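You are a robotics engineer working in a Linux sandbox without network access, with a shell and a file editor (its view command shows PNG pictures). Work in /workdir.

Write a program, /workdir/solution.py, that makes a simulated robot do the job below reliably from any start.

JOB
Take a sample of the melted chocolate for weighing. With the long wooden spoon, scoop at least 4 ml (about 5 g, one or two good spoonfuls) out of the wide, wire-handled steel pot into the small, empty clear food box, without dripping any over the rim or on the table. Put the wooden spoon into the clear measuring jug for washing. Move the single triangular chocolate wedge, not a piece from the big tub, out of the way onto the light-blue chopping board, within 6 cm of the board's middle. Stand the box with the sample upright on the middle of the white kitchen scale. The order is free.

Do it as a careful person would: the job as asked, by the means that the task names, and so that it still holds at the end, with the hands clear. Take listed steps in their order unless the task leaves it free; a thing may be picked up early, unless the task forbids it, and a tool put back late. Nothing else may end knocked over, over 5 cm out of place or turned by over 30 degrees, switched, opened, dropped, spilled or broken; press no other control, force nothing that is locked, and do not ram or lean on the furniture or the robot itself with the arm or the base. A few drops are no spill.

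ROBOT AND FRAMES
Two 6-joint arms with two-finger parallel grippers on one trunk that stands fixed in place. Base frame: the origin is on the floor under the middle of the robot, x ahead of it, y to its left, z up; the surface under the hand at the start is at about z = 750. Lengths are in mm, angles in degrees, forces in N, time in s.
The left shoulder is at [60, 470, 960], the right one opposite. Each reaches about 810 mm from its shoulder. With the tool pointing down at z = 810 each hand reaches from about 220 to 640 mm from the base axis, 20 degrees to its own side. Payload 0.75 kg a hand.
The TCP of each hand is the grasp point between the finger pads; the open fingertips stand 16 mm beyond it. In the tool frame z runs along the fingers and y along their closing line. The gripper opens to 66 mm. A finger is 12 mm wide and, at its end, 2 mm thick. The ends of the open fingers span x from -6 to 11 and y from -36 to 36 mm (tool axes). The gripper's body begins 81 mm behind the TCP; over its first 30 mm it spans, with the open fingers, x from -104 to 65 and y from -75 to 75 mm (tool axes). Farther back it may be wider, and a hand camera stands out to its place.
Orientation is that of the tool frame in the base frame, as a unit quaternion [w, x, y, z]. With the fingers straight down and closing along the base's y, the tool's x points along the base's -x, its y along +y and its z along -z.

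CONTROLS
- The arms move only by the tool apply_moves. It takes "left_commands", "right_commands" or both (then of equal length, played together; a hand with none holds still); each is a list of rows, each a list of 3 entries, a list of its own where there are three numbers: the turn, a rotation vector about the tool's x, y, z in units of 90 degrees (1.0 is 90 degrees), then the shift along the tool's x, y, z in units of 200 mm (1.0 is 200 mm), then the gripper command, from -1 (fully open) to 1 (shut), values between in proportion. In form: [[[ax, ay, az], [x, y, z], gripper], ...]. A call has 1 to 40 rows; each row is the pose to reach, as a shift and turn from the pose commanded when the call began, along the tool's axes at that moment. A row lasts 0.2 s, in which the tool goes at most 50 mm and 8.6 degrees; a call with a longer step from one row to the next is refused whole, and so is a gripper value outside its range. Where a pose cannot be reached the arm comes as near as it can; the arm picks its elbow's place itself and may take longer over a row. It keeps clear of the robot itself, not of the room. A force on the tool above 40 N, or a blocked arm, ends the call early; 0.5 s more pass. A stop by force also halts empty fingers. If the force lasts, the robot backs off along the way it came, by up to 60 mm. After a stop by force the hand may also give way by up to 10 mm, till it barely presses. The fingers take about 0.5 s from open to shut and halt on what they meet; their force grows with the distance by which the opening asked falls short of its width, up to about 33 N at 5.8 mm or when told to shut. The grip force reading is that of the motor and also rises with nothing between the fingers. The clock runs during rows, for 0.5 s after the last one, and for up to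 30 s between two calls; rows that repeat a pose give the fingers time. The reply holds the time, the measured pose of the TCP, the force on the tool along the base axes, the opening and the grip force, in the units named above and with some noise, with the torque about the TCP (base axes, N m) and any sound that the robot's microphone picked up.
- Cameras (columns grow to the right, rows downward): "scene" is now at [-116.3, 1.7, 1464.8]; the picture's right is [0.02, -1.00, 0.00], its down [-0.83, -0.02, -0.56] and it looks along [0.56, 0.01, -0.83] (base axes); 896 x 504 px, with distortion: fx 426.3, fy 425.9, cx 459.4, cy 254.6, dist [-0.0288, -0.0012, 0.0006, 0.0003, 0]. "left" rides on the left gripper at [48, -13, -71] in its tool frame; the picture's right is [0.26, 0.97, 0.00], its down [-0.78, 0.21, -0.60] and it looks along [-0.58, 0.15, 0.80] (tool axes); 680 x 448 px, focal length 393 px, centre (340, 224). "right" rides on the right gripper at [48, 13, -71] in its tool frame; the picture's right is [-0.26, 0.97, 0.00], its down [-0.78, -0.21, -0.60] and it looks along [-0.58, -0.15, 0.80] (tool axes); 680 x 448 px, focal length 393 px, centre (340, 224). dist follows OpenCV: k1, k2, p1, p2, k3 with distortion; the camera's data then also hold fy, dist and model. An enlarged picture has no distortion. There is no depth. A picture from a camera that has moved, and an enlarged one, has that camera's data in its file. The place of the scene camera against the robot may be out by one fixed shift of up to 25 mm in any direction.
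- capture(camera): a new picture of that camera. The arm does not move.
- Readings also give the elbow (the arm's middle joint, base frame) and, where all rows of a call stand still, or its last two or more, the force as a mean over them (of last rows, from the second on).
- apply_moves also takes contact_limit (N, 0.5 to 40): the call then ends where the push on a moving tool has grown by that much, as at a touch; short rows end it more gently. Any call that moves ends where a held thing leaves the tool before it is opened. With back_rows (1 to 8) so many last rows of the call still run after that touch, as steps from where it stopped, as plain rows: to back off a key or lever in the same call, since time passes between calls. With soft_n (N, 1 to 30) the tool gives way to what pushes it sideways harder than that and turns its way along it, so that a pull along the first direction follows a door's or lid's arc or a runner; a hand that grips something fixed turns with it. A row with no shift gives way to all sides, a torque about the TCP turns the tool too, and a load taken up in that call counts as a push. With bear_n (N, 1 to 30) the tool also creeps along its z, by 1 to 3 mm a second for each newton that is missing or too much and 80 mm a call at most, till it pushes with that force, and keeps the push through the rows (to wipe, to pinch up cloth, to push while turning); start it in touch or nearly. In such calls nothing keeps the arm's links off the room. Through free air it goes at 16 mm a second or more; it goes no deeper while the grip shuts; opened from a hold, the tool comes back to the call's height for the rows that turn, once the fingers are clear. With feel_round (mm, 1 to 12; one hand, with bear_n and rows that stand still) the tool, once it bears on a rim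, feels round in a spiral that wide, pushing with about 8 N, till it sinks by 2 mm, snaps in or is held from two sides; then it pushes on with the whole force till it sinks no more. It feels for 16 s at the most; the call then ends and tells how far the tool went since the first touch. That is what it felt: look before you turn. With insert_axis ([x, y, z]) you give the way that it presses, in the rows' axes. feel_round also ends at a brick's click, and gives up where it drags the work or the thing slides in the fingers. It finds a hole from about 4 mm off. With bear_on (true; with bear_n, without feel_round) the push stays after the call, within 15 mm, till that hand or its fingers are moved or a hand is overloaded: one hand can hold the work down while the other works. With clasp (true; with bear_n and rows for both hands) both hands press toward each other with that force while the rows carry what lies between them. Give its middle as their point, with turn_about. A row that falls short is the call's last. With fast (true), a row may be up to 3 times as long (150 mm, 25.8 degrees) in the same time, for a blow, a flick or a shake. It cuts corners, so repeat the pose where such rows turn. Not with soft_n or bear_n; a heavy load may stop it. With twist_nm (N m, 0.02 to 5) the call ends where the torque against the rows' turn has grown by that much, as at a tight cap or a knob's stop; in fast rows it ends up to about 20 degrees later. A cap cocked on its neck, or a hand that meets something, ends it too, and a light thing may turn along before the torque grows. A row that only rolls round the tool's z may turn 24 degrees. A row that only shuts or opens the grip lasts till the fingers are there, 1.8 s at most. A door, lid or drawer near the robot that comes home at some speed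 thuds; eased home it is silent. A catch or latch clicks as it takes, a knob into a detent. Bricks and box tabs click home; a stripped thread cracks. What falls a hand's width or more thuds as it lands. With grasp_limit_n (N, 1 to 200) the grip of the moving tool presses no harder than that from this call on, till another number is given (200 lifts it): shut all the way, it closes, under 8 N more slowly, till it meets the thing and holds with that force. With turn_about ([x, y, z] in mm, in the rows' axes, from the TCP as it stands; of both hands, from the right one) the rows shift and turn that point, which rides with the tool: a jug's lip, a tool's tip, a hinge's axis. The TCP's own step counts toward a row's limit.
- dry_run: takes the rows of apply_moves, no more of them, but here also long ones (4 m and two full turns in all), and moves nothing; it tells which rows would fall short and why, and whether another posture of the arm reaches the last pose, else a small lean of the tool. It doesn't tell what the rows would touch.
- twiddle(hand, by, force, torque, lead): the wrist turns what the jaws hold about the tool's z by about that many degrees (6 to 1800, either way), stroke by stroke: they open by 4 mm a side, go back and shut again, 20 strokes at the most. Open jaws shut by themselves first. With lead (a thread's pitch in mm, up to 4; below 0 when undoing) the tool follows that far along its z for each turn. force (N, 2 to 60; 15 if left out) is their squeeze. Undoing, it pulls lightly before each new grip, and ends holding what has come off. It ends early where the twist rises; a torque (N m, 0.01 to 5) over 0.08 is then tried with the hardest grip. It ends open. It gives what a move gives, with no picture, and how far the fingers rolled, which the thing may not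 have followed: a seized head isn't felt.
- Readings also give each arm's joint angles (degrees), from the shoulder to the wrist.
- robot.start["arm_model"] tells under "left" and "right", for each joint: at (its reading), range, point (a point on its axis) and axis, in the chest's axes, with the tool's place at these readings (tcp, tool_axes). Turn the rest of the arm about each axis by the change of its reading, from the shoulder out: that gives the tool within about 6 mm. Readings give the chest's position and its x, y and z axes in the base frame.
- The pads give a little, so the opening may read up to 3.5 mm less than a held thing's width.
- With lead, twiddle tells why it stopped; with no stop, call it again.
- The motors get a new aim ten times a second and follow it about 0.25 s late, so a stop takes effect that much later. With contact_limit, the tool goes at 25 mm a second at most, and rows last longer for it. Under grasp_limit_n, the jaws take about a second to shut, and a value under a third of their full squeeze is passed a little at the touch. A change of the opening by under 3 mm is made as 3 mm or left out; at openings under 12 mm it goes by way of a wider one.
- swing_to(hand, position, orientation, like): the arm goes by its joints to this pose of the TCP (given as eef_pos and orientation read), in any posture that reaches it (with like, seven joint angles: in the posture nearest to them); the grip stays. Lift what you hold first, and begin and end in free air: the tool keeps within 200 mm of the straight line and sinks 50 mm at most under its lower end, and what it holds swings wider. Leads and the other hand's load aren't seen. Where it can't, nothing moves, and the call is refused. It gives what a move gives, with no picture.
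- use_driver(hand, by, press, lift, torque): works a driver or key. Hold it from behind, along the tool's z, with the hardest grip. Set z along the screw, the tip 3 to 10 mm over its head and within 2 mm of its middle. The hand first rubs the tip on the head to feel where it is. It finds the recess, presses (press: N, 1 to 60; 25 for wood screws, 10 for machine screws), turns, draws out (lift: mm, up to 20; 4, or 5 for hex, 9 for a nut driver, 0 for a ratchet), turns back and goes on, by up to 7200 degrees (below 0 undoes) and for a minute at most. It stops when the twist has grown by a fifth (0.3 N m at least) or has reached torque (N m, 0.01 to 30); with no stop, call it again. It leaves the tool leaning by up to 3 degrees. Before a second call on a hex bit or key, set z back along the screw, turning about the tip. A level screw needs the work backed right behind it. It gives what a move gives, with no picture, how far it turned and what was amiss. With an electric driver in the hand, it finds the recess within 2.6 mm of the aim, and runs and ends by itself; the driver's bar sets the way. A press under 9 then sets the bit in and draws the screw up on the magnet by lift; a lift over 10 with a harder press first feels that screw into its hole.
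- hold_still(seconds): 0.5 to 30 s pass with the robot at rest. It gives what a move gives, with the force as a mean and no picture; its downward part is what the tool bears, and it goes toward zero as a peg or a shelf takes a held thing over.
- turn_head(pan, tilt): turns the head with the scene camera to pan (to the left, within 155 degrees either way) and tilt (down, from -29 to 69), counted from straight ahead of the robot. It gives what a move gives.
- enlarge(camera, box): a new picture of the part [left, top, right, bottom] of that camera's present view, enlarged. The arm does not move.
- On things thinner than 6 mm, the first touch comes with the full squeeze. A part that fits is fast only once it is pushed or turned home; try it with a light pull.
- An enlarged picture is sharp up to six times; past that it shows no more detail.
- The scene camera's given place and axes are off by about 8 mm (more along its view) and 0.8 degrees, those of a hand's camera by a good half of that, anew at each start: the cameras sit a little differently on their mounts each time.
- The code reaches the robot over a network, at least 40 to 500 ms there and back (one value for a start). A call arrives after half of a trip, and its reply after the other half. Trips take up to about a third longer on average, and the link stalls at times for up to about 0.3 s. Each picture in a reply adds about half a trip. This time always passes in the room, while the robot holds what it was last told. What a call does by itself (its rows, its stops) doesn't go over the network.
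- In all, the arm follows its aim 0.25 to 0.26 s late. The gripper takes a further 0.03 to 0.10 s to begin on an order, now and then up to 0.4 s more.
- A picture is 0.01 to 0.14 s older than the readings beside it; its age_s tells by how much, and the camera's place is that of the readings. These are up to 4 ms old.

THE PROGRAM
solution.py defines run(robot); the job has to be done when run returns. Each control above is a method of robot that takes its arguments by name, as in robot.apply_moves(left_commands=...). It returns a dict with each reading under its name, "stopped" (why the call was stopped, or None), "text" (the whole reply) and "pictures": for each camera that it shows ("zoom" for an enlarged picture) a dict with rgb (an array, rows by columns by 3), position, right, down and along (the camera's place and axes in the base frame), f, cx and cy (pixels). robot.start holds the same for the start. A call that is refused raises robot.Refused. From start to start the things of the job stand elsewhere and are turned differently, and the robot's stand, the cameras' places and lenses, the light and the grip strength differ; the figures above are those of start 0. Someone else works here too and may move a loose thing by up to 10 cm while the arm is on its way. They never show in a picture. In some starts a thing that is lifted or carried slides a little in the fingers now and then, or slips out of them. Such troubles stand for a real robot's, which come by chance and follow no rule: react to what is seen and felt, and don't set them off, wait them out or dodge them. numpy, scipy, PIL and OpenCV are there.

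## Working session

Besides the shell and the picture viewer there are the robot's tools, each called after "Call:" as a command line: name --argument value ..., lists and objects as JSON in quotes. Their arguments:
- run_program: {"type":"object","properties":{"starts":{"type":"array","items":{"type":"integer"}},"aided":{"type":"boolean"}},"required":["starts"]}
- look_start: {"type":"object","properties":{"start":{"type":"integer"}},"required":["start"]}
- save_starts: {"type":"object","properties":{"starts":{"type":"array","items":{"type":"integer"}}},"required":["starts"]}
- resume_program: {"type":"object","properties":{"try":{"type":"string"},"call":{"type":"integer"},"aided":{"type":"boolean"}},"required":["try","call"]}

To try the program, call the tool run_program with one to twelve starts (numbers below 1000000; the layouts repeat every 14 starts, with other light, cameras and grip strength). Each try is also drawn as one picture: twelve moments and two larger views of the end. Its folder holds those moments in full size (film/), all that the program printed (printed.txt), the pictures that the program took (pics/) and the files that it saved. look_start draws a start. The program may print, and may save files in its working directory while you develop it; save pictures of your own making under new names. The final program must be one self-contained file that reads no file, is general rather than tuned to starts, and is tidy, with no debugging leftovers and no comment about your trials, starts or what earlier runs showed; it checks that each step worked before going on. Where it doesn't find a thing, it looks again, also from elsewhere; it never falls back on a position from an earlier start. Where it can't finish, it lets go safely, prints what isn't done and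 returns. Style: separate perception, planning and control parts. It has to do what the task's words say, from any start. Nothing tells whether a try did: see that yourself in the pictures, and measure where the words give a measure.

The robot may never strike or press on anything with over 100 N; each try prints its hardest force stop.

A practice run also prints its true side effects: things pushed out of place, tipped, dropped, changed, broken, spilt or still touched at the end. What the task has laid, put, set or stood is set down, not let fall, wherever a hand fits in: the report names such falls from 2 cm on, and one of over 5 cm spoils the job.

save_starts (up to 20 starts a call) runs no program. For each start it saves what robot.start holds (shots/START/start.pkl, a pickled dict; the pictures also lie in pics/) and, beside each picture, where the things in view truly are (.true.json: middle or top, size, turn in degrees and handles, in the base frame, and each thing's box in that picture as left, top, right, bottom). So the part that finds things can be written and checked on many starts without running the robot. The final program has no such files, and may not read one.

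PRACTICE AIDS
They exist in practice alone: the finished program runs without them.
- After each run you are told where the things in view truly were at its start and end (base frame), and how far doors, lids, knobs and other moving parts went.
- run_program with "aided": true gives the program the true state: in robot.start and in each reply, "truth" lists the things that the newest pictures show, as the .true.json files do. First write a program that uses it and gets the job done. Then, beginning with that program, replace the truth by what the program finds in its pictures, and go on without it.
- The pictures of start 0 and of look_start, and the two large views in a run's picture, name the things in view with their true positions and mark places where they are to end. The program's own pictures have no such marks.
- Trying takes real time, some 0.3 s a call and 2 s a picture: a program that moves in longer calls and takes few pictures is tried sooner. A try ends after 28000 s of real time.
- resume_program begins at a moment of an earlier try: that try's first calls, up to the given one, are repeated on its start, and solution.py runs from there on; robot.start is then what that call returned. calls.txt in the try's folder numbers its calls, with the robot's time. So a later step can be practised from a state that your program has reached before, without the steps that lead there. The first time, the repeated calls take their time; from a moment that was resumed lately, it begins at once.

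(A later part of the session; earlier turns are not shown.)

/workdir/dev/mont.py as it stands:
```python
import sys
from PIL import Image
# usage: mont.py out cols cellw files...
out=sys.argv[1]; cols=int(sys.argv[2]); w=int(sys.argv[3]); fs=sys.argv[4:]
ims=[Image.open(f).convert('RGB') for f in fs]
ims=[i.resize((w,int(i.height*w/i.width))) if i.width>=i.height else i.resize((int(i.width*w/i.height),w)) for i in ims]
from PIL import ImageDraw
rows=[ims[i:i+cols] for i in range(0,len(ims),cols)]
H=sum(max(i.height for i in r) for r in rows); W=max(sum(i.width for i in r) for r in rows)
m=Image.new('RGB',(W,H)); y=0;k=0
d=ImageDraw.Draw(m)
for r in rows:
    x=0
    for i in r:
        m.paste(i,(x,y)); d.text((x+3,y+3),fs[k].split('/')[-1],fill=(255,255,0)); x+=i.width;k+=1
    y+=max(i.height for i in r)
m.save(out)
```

View /tmp/m.png

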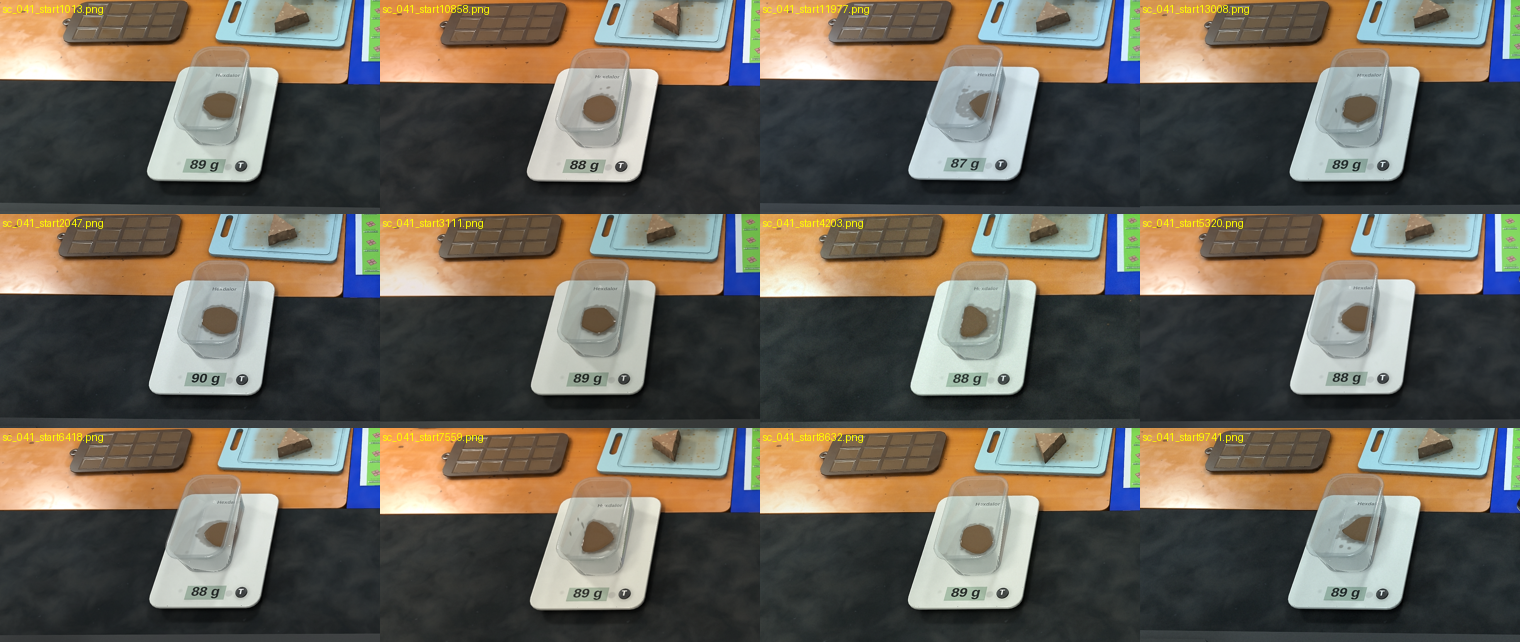

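View /workdir/runs/041_start11977/film.png

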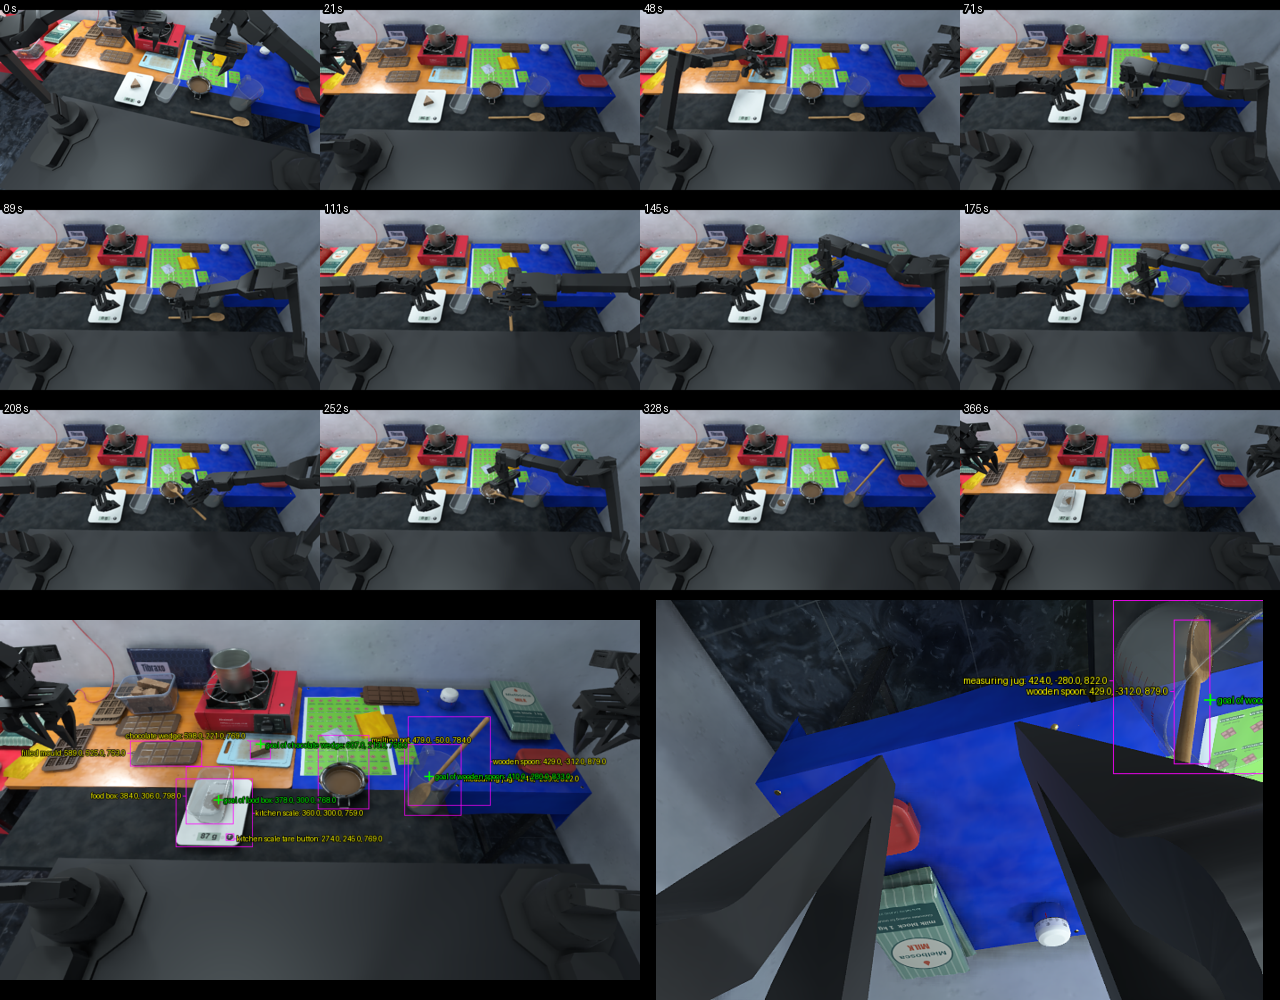

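```bash
cd /workdir && ls runs/041_start11977/pics | grep png | tr '\n' ' '; echo; cat src/e_job.py
```

```text
000_left.png 000_right.png 000_scene.png 001_left.png 003_right.png 007_scene.png 008_zoom.png 009_zoom.png 010_zoom.png 011_zoom.png 013_zoom.png 016_zoom.png 017_left.png 019_left.png 021_left.png 028_zoom.png 037_zoom.png 038_zoom.png 041_zoom.png 042_left.png 043_zoom.png 044_zoom.png 047_zoom.png 048_right.png 052_zoom.png 053_right.png 056_right.png 058_right.png 077_zoom.png 078_zoom.png 081_zoom.png 082_zoom.png 086_zoom.png 087_zoom.png 092_zoom.png 093_zoom.png 095_zoom.png 096_zoom.png 099_zoom.png 100_zoom.png 104_zoom.png 105_zoom.png 110_zoom.png 111_zoom.png 113_zoom.png 114_zoom.png 116_zoom.png 117_zoom.png 121_zoom.png 122_zoom.png 127_zoom.png 128_zoom.png 130_zoom.png 131_zoom.png 133_zoom.png 134_zoom.png 138_zoom.png 139_zoom.png 144_zoom.png 145_zoom.png 147_zoom.png 148_zoom.png 151_zoom.png 152_zoom.png 155_zoom.png 156_zoom.png 161_zoom.png 162_zoom.png 164_zoom.png 165_zoom.png 167_zoom.png 168_zoom.png 172_zoom.png 173_zoom.png 177_zoom.png 178_zoom.png 181_zoom.png 182_zoom.png 188_zoom.png 189_zoom.png 191_zoom.png 192_zoom.png 195_zoom.png 196_zoom.png 199_zoom.png 200_zoom.png 206_zoom.png 209_zoom.png 210_zoom.png 211_zoom.png 212_zoom.png 214_zoom.png 215_left.png 217_left.png 222_left.png 228_zoom.png 235_zoom.png 236_zoom.png 
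# ----------------------------------------------------------------------------------------------
# The job
# ----------------------------------------------------------------------------------------------

TABLE_PARTS = (((450, 200), (260, 220)), ((430, -200), (260, 240)))
SIDE_POST = np.array([215.0, 275.0, 965.0])
VESSELS = (POT, BOX, JUG)
PAN_MIDDLE = 18.0
SMALL_SLIDES = ((3, 3, 3, 3, 1.5, 1), (7, 5, 5, 5, 5, 2), (12, 6, 6, 6, 16, 3))
LARGE_SLIDES = ((25, 12, 12, 8, 35, 5), (12, 8, 8, 25, 12, 4))
# Chocolate is measured by the area that it covers, in square mm; it lies about 4 mm deep.
ENOUGH_PUDDLE = 1150.0
LEAST_SPOONFUL = (1750, 1750, 1720, 1700, 1650, 1600, 1550, 1450, 1300)  # after the first dip, the second, and so on


class Scene:
    """Keeps track of where the things stand."""

    def __init__(self, robot):
        self.left, self.right = self.arms = Arm(robot, "left"), Arm(robot, "right")
        self.eyes = Eyes(robot, self.arms)
        self.things = {}
        self.last_seen = {}
        self.missed_at = {}
        self.missing = set()
        self.fallen = set()
        self.side_post = None

    def note(self, thing, pose):
        self.things[thing] = pose
        self.last_seen[thing] = pose.at
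        self.missing.discard(thing)

    def park(self, arm):
        """Takes a hand out of the scene camera's sight."""
        place = Pose(arm.linkage.shoulder + [240, -10 * arm.linkage.sign, 120], FINGERS_DOWN)
        if arm.tool.gap(place)[0] > 40:
            arm.travel(place, self.things)

    def is_watching(self):
        return self.side_post is not None and max(self.left.reading.gap(self.side_post)) < 1.0

    def watch_from_side(self):
        """Posts the left hand where its camera sees the pot and the box from the side."""
        if not self.is_watching():
            arm, target = self.left, (self.place(POT).at + self.place(BOX).at) / 2 + 105 * UP
            arm.set_opening(FULLY_OPEN)
            arm.travel(outlook(arm.linkage, arm.side, SIDE_POST, target, self.things), self.things)
            self.check_still([POT, BOX])
            self.eyes.set_up_side(without(self.things, WEDGE), POT)
            self.side_post = arm.reading

    def table_views(self):
        return [(self.eyes.area(centre, np.add(reach, 30)), centre, reach) for centre, reach in TABLE_PARTS]

    def spot(self, thing, views):
        """Notes the thing's place if one of the views (each with the middle and reach to search) shows it."""
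        best = best_sighting(search(view, thing, centre, reach, self.things) for view, centre, reach in views)
        if best.score >= thing.least_score:
            self.note(thing, best.pose)
        return best.score >= thing.least_score

    def survey(self):
        """Looks over the whole table."""
        for arm in self.arms:
            if not self.things:
                self.eyes.from_hand(arm)
            if not arm.held and not (arm is self.left and self.is_watching()):
                self.park(arm)
        if not self.things:
            self.eyes.face_table()
            self.eyes.level_camera(TABLE_PARTS)
        views = self.table_views()
        for thing in (SCALE, BOARD, BOX, POT, JUG, SPOON, WEDGE):
            if thing not in (self.left.held, self.right.held, *self.fallen):
                self.spot(thing, views)

    def look_down(self, arm, thing, centre, height):
        """The view of a hand's camera from that high up, in search of a thing."""
        target, others = np.array([centre[0], centre[1], TABLE]), without(self.things, thing)
        place = target + height * np.array([-0.15, -0.3 * arm.linkage.sign, 1])
        arm.set_opening(FULLY_OPEN)
        arm.travel(outlook(arm.linkage, arm.side, place, target, others), others)
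        view, _ = self.eyes.from_hand_among(arm, others)
        self.park(arm)
        return view

    def outlooks(self, thing):
        """Views in which to look for a thing: near its last place, over the table, and from above with each hand."""
        if thing in self.last_seen:
            centre = self.last_seen[thing]
            yield [(self.eyes.area(centre, [STRAY + 0.7 * thing.radius] * 2), centre, (STRAY, STRAY))]
        for arm in self.arms:
            if not arm.held:
                self.park(arm)
        yield self.table_views()
        for arm, (centre, reach) in zip(self.arms, TABLE_PARTS):
            if not arm.held:
                yield [(self.look_down(arm, thing, centre, 380), centre, reach)]

    def spot_fallen(self, thing):
        """Looks for a thing where it fell. The wedge can tumble, so it is looked at from two sides."""
        centre = self.last_seen[thing]
        views = [self.eyes.area(centre, [STRAY + 0.7 * thing.radius] * 2)]
        if thing is WEDGE and not self.left.held:
            views.append(self.look_down(self.left, thing, centre, 220))
        sighting = search_fallen(views, thing, centre, without(self.things, thing))
        found = (sighting.pose.leans or len(views) > 1) and sighting.score >= 0.8 * thing.least_score
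        if found:
            self.note(thing, sighting.pose)
        return found

    def find(self, thing):
        if thing in self.fallen and self.spot_fallen(thing):
            return self.things[thing]
        if not any(self.spot(thing, views) for views in self.outlooks(thing)):
            raise Trouble(f"the {thing.name} is not to be seen")
        return self.things[thing]

    def place(self, thing):
        return self.things[thing] if thing in self.things and thing not in self.missing else self.find(thing)

    def check_still(self, things, view=None, within=5.0):
        """Makes sure that none of the things has been moved, as far as they show.

        A thing that was missed once and then found where it had been is hard to see, and is judged less strictly.
        """
        things = [thing for thing in things if thing in self.things]
        view = view or self.eyes.close_up(
            np.vstack([corners(self.things[thing].at, [90 + 0.6 * thing.radius] * 2, 80) for thing in things]), 18.0)
        for arm in self.arms:
            if arm.held:
                view.hide(carried(arm.load, arm.tool), 8.0)
        for thing in things:
            old = self.things[thing]
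            elusive = thing in self.missed_at and max(self.missed_at[thing].gap(old)) < 5
            new = track(view, thing, self.things, 25.0 if elusive else within)
            if new is not old and (new is not None or within < 10 and not elusive):
                self.missed_at[thing] = old
                if new is None:
                    self.missing.add(thing)
                else:
                    self.note(thing, new)
                raise Trouble(f"the {thing.name} has been moved")

    def align(self, arm, thing, grasp, spread, blur):
        """Finds the hand's true place against the thing, with the hand's camera, and returns its view."""
        view, error = self.eyes.from_hand_among(arm, self.things, spread, blur)
        pose = self.things[thing]
        edges = outline_from(thing, pose, view) if pose.leans else thing.edges
        rest, score = camera_error(view, pose.at, placed(edges, pose), (2, 2, 1, 0.2, 0.2, 1), 8.0)
        view.camera, error = rest @ view.camera, rest @ error
        self.check_still([thing], view, 12.0)
        if score < 0.55 * thing.least_score:
            raise Trouble(f"the {thing.name} is not under the hand")
        spot = Pose((pose @ grasp.tool).at, pose.axes)
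        from_tool = (error @ arm.tool).inverse() @ spot
        arm.observe(lambda tool, _: spot.miss(tool @ from_tool), (1.2, 1.2, 3, 1.2, 1.2, 1.2))
        return view


class Handler:
    """Takes things up and sets them down with one arm."""

    def __init__(self, scene, arm):
        self.scene, self.arm, self.things = scene, arm, scene.things
        self.taken_from = None

    def approach(self, thing, grasp):
        """Brings the open hand just short of its grip, in stages, looking at each."""
        arm, scene, tool = self.arm, self.scene, self.things[thing] @ grasp.tool
        near = [other for other, pose in self.things.items()
                if other is thing or other in VESSELS and np.linalg.norm(pose.at - tool.at) < 280]

        def look(spread):
            scene.check_still(near)
            view = scene.align(arm, thing, grasp, spread, 14.0)
            if thing is SPOON:
                scene.check_still([JUG], view, 20.0)

        arm.set_opening(FULLY_OPEN)
        arm.travel(first_look(arm.linkage, tool, 165 if thing is SPOON else 95, self.things), self.things)
        look((14, 14, 4))
        if thing is SPOON:
            arm.set_opening(grasp.opening)
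            arm.reach(backed(tool, 85), 12.0, 8.0)
            look((6, 6, 3))
        arm.reach(backed(tool, 55), 10.0, 5.0)
        scene.align(arm, thing, grasp, (5, 5, 3), 10.0)
        arm.set_opening(grasp.opening)
        arm.reach(backed(tool, 32), 8.0, 2.5)
        scene.align(arm, thing, grasp, (2.5, 2.5, 2), 8.0)

    def take(self, thing, grasp):
        self.approach(thing, grasp)
        arm, tool = self.arm, self.things[thing] @ grasp.tool
        if grasp.grounded and not self.things[thing].leans:
            arm.reach(backed(tool, 7 + abs(tool.axes[2, 1]) * grasp.opening / 2), 6.0, 5.0)
            for opening in (24, 16):
                arm.set_opening(opening)
                arm.touch_down(25)
                arm.ease_off()
            arm.observe(lambda hand, _: hand.at[2] - tool.at[2] - 1.0, [1.0])
        else:
            arm.reach(backed(tool, -5 * grasp.grounded), 6.0, 4.0)
        arm.set_opening(0)
        arm.held, arm.grasp = thing, grasp
        arm.belief.take_hold(grasp.tool.moved(UP * (arm.tool.at[2] - tool.at[2])).inverse())
        self.taken_from = self.things.pop(thing)
        arm.check_hold()

    def set_down(self, target):
        arm, tool = self.arm, target @ self.arm.in_hand.inverse()
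        arm.reach(tool.moved(UP * 12), 8.0, 3.0)
        arm.check_hold()
        arm.lower(arm.tool.at[2] - tool.at[2] + 1)
        self.scene.note(arm.held, target)
        if not target.leans:
            self.scene.fallen.discard(arm.held)
        arm.held = None
        arm.set_opening(arm.grasp.opening)
        arm.reach(backed(arm.tool, 70), 12.0, 10.0)

    def put(self, target, support=None):
        """Carries the held thing, just high enough, to its place on the support."""
        arm, height = self.arm, max(self.taken_from.at[2], target.at[2]) + (32 if self.taken_from.leans else 22)
        arm.reach(arm.tool.moved(UP * max(0.0, height - (arm.tool @ arm.in_hand).at[2])), 8.0, 8.0)
        arm.check_hold()
        over = target.moved(UP * (height - target.at[2]))
        arm.travel(over @ arm.in_hand.inverse(), without(self.things, support, SCALE))
        arm.check_hold()
        if support:
            self.scene.check_still([support])
        self.set_down(target)

    def get_clear(self):
        """After a trouble: notes a lost thing, and draws the hand or the spoon back from what is near."""
        arm = self.arm
        if arm.held:
            arm.wait(0.6)
        if arm.held and not arm.holds():
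            self.scene.last_seen[arm.held] = (arm.tool @ arm.in_hand).at
            self.scene.fallen.add(arm.held)
            arm.held = None
        if arm.held is SPOON:
            tip = (arm.tool @ arm.in_hand).point(SPOON_TIP, 0, 0)
            in_jug = JUG in self.things and np.linalg.norm((tip - self.things[JUG].at)[:2]) < 90
            rise = TABLE + (JUG_RIM if in_jug else BOX_RIM) + 40 - tip[2]
            if rise > 0:
                arm.reach(arm.tool.moved(UP * rise), 10.0, 15.0)
        elif not arm.held and arm.tool.at[2] < 880:
            arm.set_opening(max(arm.opening, arm.grasp.opening if arm.grasp else 0))
            arm.reach(backed(arm.tool, 70), 10.0, 15.0)

    def put_back(self):
        if self.arm.held:
            self.put(self.taken_from)

    def let_go(self):
        """Sets the held thing down where it is."""
        if self.arm.held:
            pose = self.arm.tool @ self.arm.in_hand
            self.set_down(standing(*pose.at[:2], pose.yaw, floor_under(pose.at, self.things)))


class Porter(Handler):
    """The left arm's work: the wedge and the box."""

    def wedge_is_placed(self):
        if self.arm.held:
            return False
        self.scene.park(self.arm)
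        board, wedge = self.scene.find(BOARD), self.scene.find(WEDGE)
        return np.linalg.norm((wedge.point(0, 0, WEDGE_TOP / 2) - board.at)[:2]) < 42

    def move_wedge(self):
        arm, board = self.arm, self.scene.place(BOARD).at
        start = self.taken_from if arm.held else self.things[WEDGE]
        others = without(self.things, WEDGE, SCALE, BOARD)
        spot = board + 12 * unit((arm.linkage.shoulder - board) * [1, 1, 0])
        places = [standing(*spot[:2], yaw, TABLE + BOARD_TOP) @ wedge_posture(start) for yaw in range(0, 360, 15)]

        def place_cost(place, tool):
            return (strain(arm.linkage, [place @ tool, backed(place @ tool, 70)], others, FULLY_OPEN)
                    + place.gap(start)[1] / 45)

        if not arm.held:
            self.take(WEDGE, easiest(wedge_grasps(start), lambda grasp: grasp_strain(arm.linkage, grasp, start, others)
                                     + 8 * fingers_sunk(grasp, start, self.things)
                                     + min(place_cost(place, grasp.tool) for place in places), "take the wedge"))
        self.put(easiest(places, lambda place: place_cost(place, arm.in_hand.inverse()), "the board"), BOARD)

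    def box_is_placed(self):
        if self.arm.held:
            return False
        self.scene.park(self.arm)
        scale, box = self.scene.find(SCALE), self.scene.find(BOX)
        return np.linalg.norm(box.at - scale.point(PAN_MIDDLE, 0, SCALE_TOP)) < 16

    def weigh_box(self):
        arm, scale = self.arm, self.scene.place(SCALE)
        start = self.taken_from if arm.held else self.things[BOX]
        place = scale @ standing(PAN_MIDDLE, 0, 180 * round(wrap(start.yaw - scale.yaw) / 180), SCALE_TOP)
        others = without(self.things, BOX, SCALE)
        if not arm.held:
            self.take(BOX, easiest(box_grasps(), lambda grasp: sum(
                grasp_strain(arm.linkage, grasp, pose, others) for pose in (start, place)), "take the box"))
        self.put(place, SCALE)


class Sampler(Handler):
    """The right arm's work: the spoon."""

    def __init__(self, scene, arm):
        super().__init__(scene, arm)
        self.dipped = False
        self.dips = 0
        self.puddle = 0.0
        self.lean_bearing = None

    def spoon(self):
        return self.arm.tool @ self.arm.in_hand

    def guide(self, poses, step):
        """Leads the held spoon through the poses."""
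        self.arm.follow([pose @ self.arm.in_hand.inverse() for pose in level_way([self.spoon(), *poses], step)])
        self.arm.check_hold()

    def transit(self, last):
        return level_transit(self.arm.linkage, self.arm.in_hand, self.spoon(), last, self.things)

    def look_at_spoon(self, *vessels):
        """Finds the held spoon from above and from the side, checks the vessels' places, and returns both views."""
        arm, eyes, spoon = self.arm, self.scene.eyes, self.spoon()
        ends = spoon.place([[SPOON_TIP, 0, 0], [-SPOON_TIP, 0, 0]])
        around = [corners(self.things[vessel].at, [vessel.solids[0][1] / 2 + 25] * 2, 60) for vessel in vessels]
        for margin, spreads, least_score in ((45, SMALL_SLIDES, 0.88), (130, SMALL_SLIDES + LARGE_SLIDES, 0.72)):
            points = np.vstack([ends + way * margin for way in np.vstack([np.eye(3), -np.eye(3)])])
            above, side = eyes.close_up(np.vstack([points, *around])), eyes.from_side(points)
            views = [view for view in (above, side) if view.shows(placed(SPOON.edges, spoon)).mean() > 0.2]
            sightings = held_spoon(views, spoon, arm.tool, spreads) if views else []
            if sightings and np.mean([sighting.score for sighting in sightings]) > least_score:
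                break
        else:
            raise Trouble("the spoon is not to be seen in the hand")
        gauges = sum((spoon_gauges(view, sighting.pose) for view, sighting in zip(views, sightings)), [])
        arm.observe(lambda tool, in_hand: [gauge(tool @ in_hand) for gauge, _ in gauges],
                    [noise for _, noise in gauges])
        above.hide(arm.balls(), 12.0)
        self.scene.check_still(vessels, above)
        return above, side

    def take_spoon(self):
        arm = self.arm
        self.dipped, self.lean_bearing = False, None
        for most in (45, 75, 150):
            self.scene.park(arm)
            spoon, others = self.scene.find(SPOON), without(self.things, SPOON)
            grasp = best_scooping_grasp(arm.linkage, spoon, others, most)
            if grasp:
                break
            grasp, place = spoon_shift(arm.linkage, spoon, others)
            self.take(SPOON, grasp)
            arm.reach(arm.tool.moved(UP * 10), 4.0, 8.0)
            self.set_down(place)
        else:
            raise Trouble("no free way to take the spoon")
        self.take(SPOON, grasp)
        arm.reach(arm.tool.moved(UP * 165), 12.0, 8.0)
        arm.renew_aim()
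        arm.check_hold()

    def go_over_pot(self):
        """Brings the spoon level over the pot and returns the yaw and the stations for dipping it."""
        costs = scoop_options(self.arm.linkage, self.arm.in_hand, self.things)
        yaw, ease = easiest(costs, costs.get, "the pot")
        self.guide(self.transit(tip_way(self.things[POT], yaw, [ABOVE_POT])[0])[:-1], 18.0)
        return yaw, into_pot(ease)

    def scoop(self):
        pot, (yaw, dip) = self.things[POT], self.go_over_pot()
        self.look_at_spoon(POT, JUG)
        self.guide(tip_way(pot, yaw, dip[:2]), 12.0)
        self.look_at_spoon(POT)
        self.guide(tip_way(pot, yaw, dip[1:]), 7.0)
        if self.spoon().point(SPOON_TIP, 0, SPOON_AXIS)[2] > TABLE + dip[-1][1] + 2.5:
            self.guide(tip_way(pot, yaw, dip[-1:]), 7.0)
        self.guide(tip_way(pot, yaw, SCOOP, SCOOP_ROLL), 5.0)
        self.dipped, self.dips = True, self.dips + 1
        self.look_at_spoon(POT)
        self.guide(tip_way(pot, yaw, SCOOP[-1:]), 5.0)
        self.arm.wait(4.0)
        self.guide(tip_way(pot, yaw, [OVER_POT]), 6.0)

    def is_full(self):
        """Whether the spoonful will do; the more dips it has taken, the less is asked."""
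        if not self.dipped:
            return False
        area = spoonful_area(*self.look_at_spoon(POT, BOX), self.spoon())
        return self.dips > len(LEAST_SPOONFUL) or area >= LEAST_SPOONFUL[self.dips - 1]

    def pour(self, vessel):
        arm, place = self.arm, self.scene.place(vessel)
        bearing = arm.linkage.bearing(place.at)

        def cost(option):
            return (spoon_strain(arm.linkage, arm.in_hand, pour_way(place, *option), self.things, vessel)
                    + abs(option[0] - bearing) / 10)

        options = [(bearing + turned, side) for turned in range(-40, 41, 10) for side in (-1, 1)]
        yaw, side = easiest(options, cost, f"the {vessel.name}")
        way = pour_way(place, yaw, side)
        self.guide(self.transit(way[0].moved(UP * 12)), 12.0)
        self.look_at_spoon(vessel)
        self.dipped = False
        self.guide(way, 8.0)
        arm.wait(5.0)
        self.guide(way[-2::-1], 8.0)
        self.look_at_spoon(BOX, POT)

    def has_sample(self):
        return self.puddle >= ENOUGH_PUDDLE

    def add_spoonful(self):
        for vessel in (POT, BOX):
            self.scene.place(vessel)
        self.scene.watch_from_side()
        if not self.arm.held:
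            self.take_spoon()
            self.scene.watch_from_side()
        while not self.is_full():
            self.scoop()
        self.pour(BOX)
        self.go_over_pot()
        box = self.things[BOX]
        self.puddle = puddle_area(self.scene.eyes.area(box.at, (100, 100), BOX_RIM), box)

    def spoon_is_in_jug(self):
        if self.arm.held or self.lean_bearing is None:
            return False
        self.scene.park(self.arm)
        jug = self.things[JUG]
        view = self.scene.eyes.close_up(np.vstack([corners(jug.at, (70, 70), 0),
                                                   corners(jug.at, (140, 140), 270)[1::2]]))
        return leaning_spoon_score(view, jug, self.lean_bearing) > 0.75

    def spoon_to_jug(self):
        arm = self.arm
        if not arm.held:
            self.take_spoon()
        if self.dipped:
            self.scene.watch_from_side()
            self.pour(POT)
        if JUG in self.scene.missing:
            self.scene.park(arm)
        self.scene.place(JUG)
        self.scene.watch_from_side()
        self.scene.check_still([JUG])
        poses = jug_way(arm.linkage, arm.in_hand, self.spoon(), self.things)
        self.guide(poses[:-4], 18.0)
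        self.look_at_spoon(JUG)
        self.guide(poses[-4:-2], 12.0)
        self.look_at_spoon(JUG)
        self.lean_bearing = poses[-1].yaw + 180
        self.guide(poses[-3:], 9.0)
        arm.held = None
        arm.set_opening(36)
        arm.reach(backed(arm.tool, 60), 10.0, 10.0)
        arm.reach(arm.tool.moved(UP * 60), 15.0, 10.0)


class Job:
    """Runs the steps, each until it is seen to be done."""

    def __init__(self, robot):
        self.troubles = (Trouble, robot.Refused)
        self.scene = Scene(robot)
        self.porter, self.sampler = Porter(self.scene, self.scene.left), Sampler(self.scene, self.scene.right)

    def attempt(self, action):
        """The action's result, or False after a trouble, from which it recovers."""
        try:
            return action()
        except self.troubles as trouble:
            print(f"Trouble: {trouble}")
            self.recover()
            return False

    def recover(self):
        for action in (self.porter.get_clear, self.sampler.get_clear, self.scene.survey):
            try:
                action()
            except self.troubles as trouble:
                print(f"Trouble: {trouble}")

    def achieve(self, is_done, act, tries):
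        def step(last):
            if is_done():
                return True
            if not last:
                act()
            return False

        return any(self.attempt(lambda: step(count == tries)) for count in range(tries + 1))

    def free_hand(self, handler):
        for action in (handler.put_back, handler.let_go, lambda: self.scene.park(handler.arm)):
            self.attempt(action)

    def run(self):
        """Returns what is not done."""
        porter, sampler = self.porter, self.sampler
        self.attempt(self.scene.survey)
        for thing in (SCALE, BOARD, *VESSELS):
            self.attempt(lambda: self.scene.place(thing))
        self.achieve(porter.wedge_is_placed, porter.move_wedge, 5)
        self.free_hand(porter)
        sampler.arm.belief.learn_from(porter.arm.belief)
        done = {"4 ml of chocolate in the box": self.achieve(sampler.has_sample, sampler.add_spoonful, 10),
                "the spoon in the jug": self.achieve(sampler.spoon_is_in_jug, sampler.spoon_to_jug, 7)}
        self.free_hand(sampler)
        for goal, is_done, act in (("the wedge on the board", porter.wedge_is_placed, porter.move_wedge),
                                   ("the box on the scale", porter.box_is_placed, porter.weigh_box)):
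            done[goal] = self.achieve(is_done, act, 5)
            self.free_hand(porter)
        return [goal for goal in done if not done[goal]]


def run(robot):
    undone = Job(robot).run()
    print("Not done: " + ", ".join(undone) if undone else "The job is done.")
```

```bash
cd /workdir && python3 - <<'E'
import glob,re
for d in sorted(glob.glob('runs/040_start*')+glob.glob('runs/041_start*')):
    calls=[l.split() for l in open(d+'/calls.txt') if re.match(r'\d',l)]
    s=''.join({'apply_moves':'m','enlarge':'e','capture':'c','swing_to':'s'}.get(c[3],'x') for c in calls)
    print(d.split('/')[1],len(calls),'dips',len(re.findall(r'(?=eemmee(?:mm|m)mmee)',s)), 'cycle', len(re.findall(r'(?=eemmmee)',s))+len(re.findall(r'(?=eemmmmee)',s)), s[58:150] if 0 else '')
E
P=runs/041_start11977/pics; python3 dev/mont.py /tmp/m2.png 6 300 $P/095_zoom.png $P/113_zoom.png $P/130_zoom.png $P/147_zoom.png $P/164_zoom.png $P/181_zoom.png $P/096_zoom.png $P/114_zoom.png $P/131_zoom.png $P/148_zoom.png $P/165_zoom.png $P/182_zoom.png $P/092_zoom.png $P/110_zoom.png $P/127_zoom.png $P/144_zoom.png $P/161_zoom.png $P/177_zoom.png $P/093_zoom.png $P/111_zoom.png $P/128_zoom.png $P/145_zoom.png $P/162_zoom.png $P/178_zoom.png
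```

```text
040_start201 127 dips 1 cycle 2 
040_start202 123 dips 1 cycle 2 
040_start203 124 dips 1 cycle 2 
040_start204 128 dips 1 cycle 2 
040_start205 132 dips 1 cycle 2 
040_start206 156 dips 3 cycle 4 
040_start207 124 dips 1 cycle 2 
040_start208 128 dips 1 cycle 2 
040_start209 125 dips 1 cycle 2 
040_start210 143 dips 2 cycle 3 
040_start211 129 dips 1 cycle 2 
040_start212 129 dips 1 cycle 2 
041_start1013 127 dips 1 cycle 2 
041_start10858 140 dips 2 cycle 3 
041_start11977 202 dips 6 cycle 7 
041_start13008 123 dips 1 cycle 2 
041_start2047 126 dips 1 cycle 2 
041_start3111 126 dips 1 cycle 2 
041_start4203 128 dips 1 cycle 2 
041_start5320 130 dips 1 cycle 2 
041_start6418 139 dips 2 cycle 3 
041_start7559 129 dips 1 cycle 2 
041_start8632 144 dips 2 cycle 3 
041_start9741 155 dips 3 cycle 4 
```

View /tmp/m2.png

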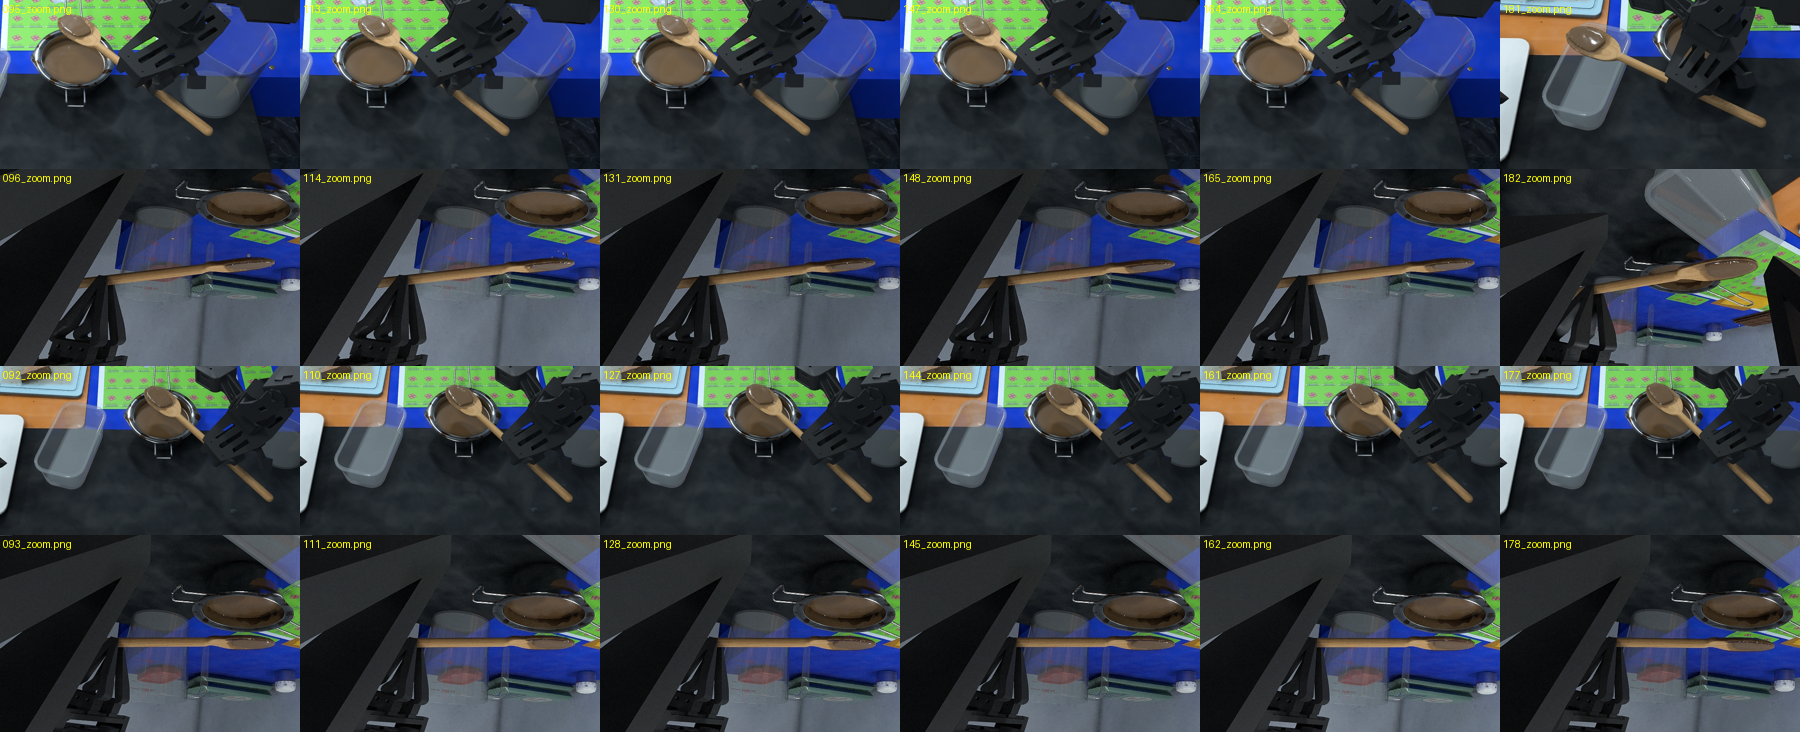

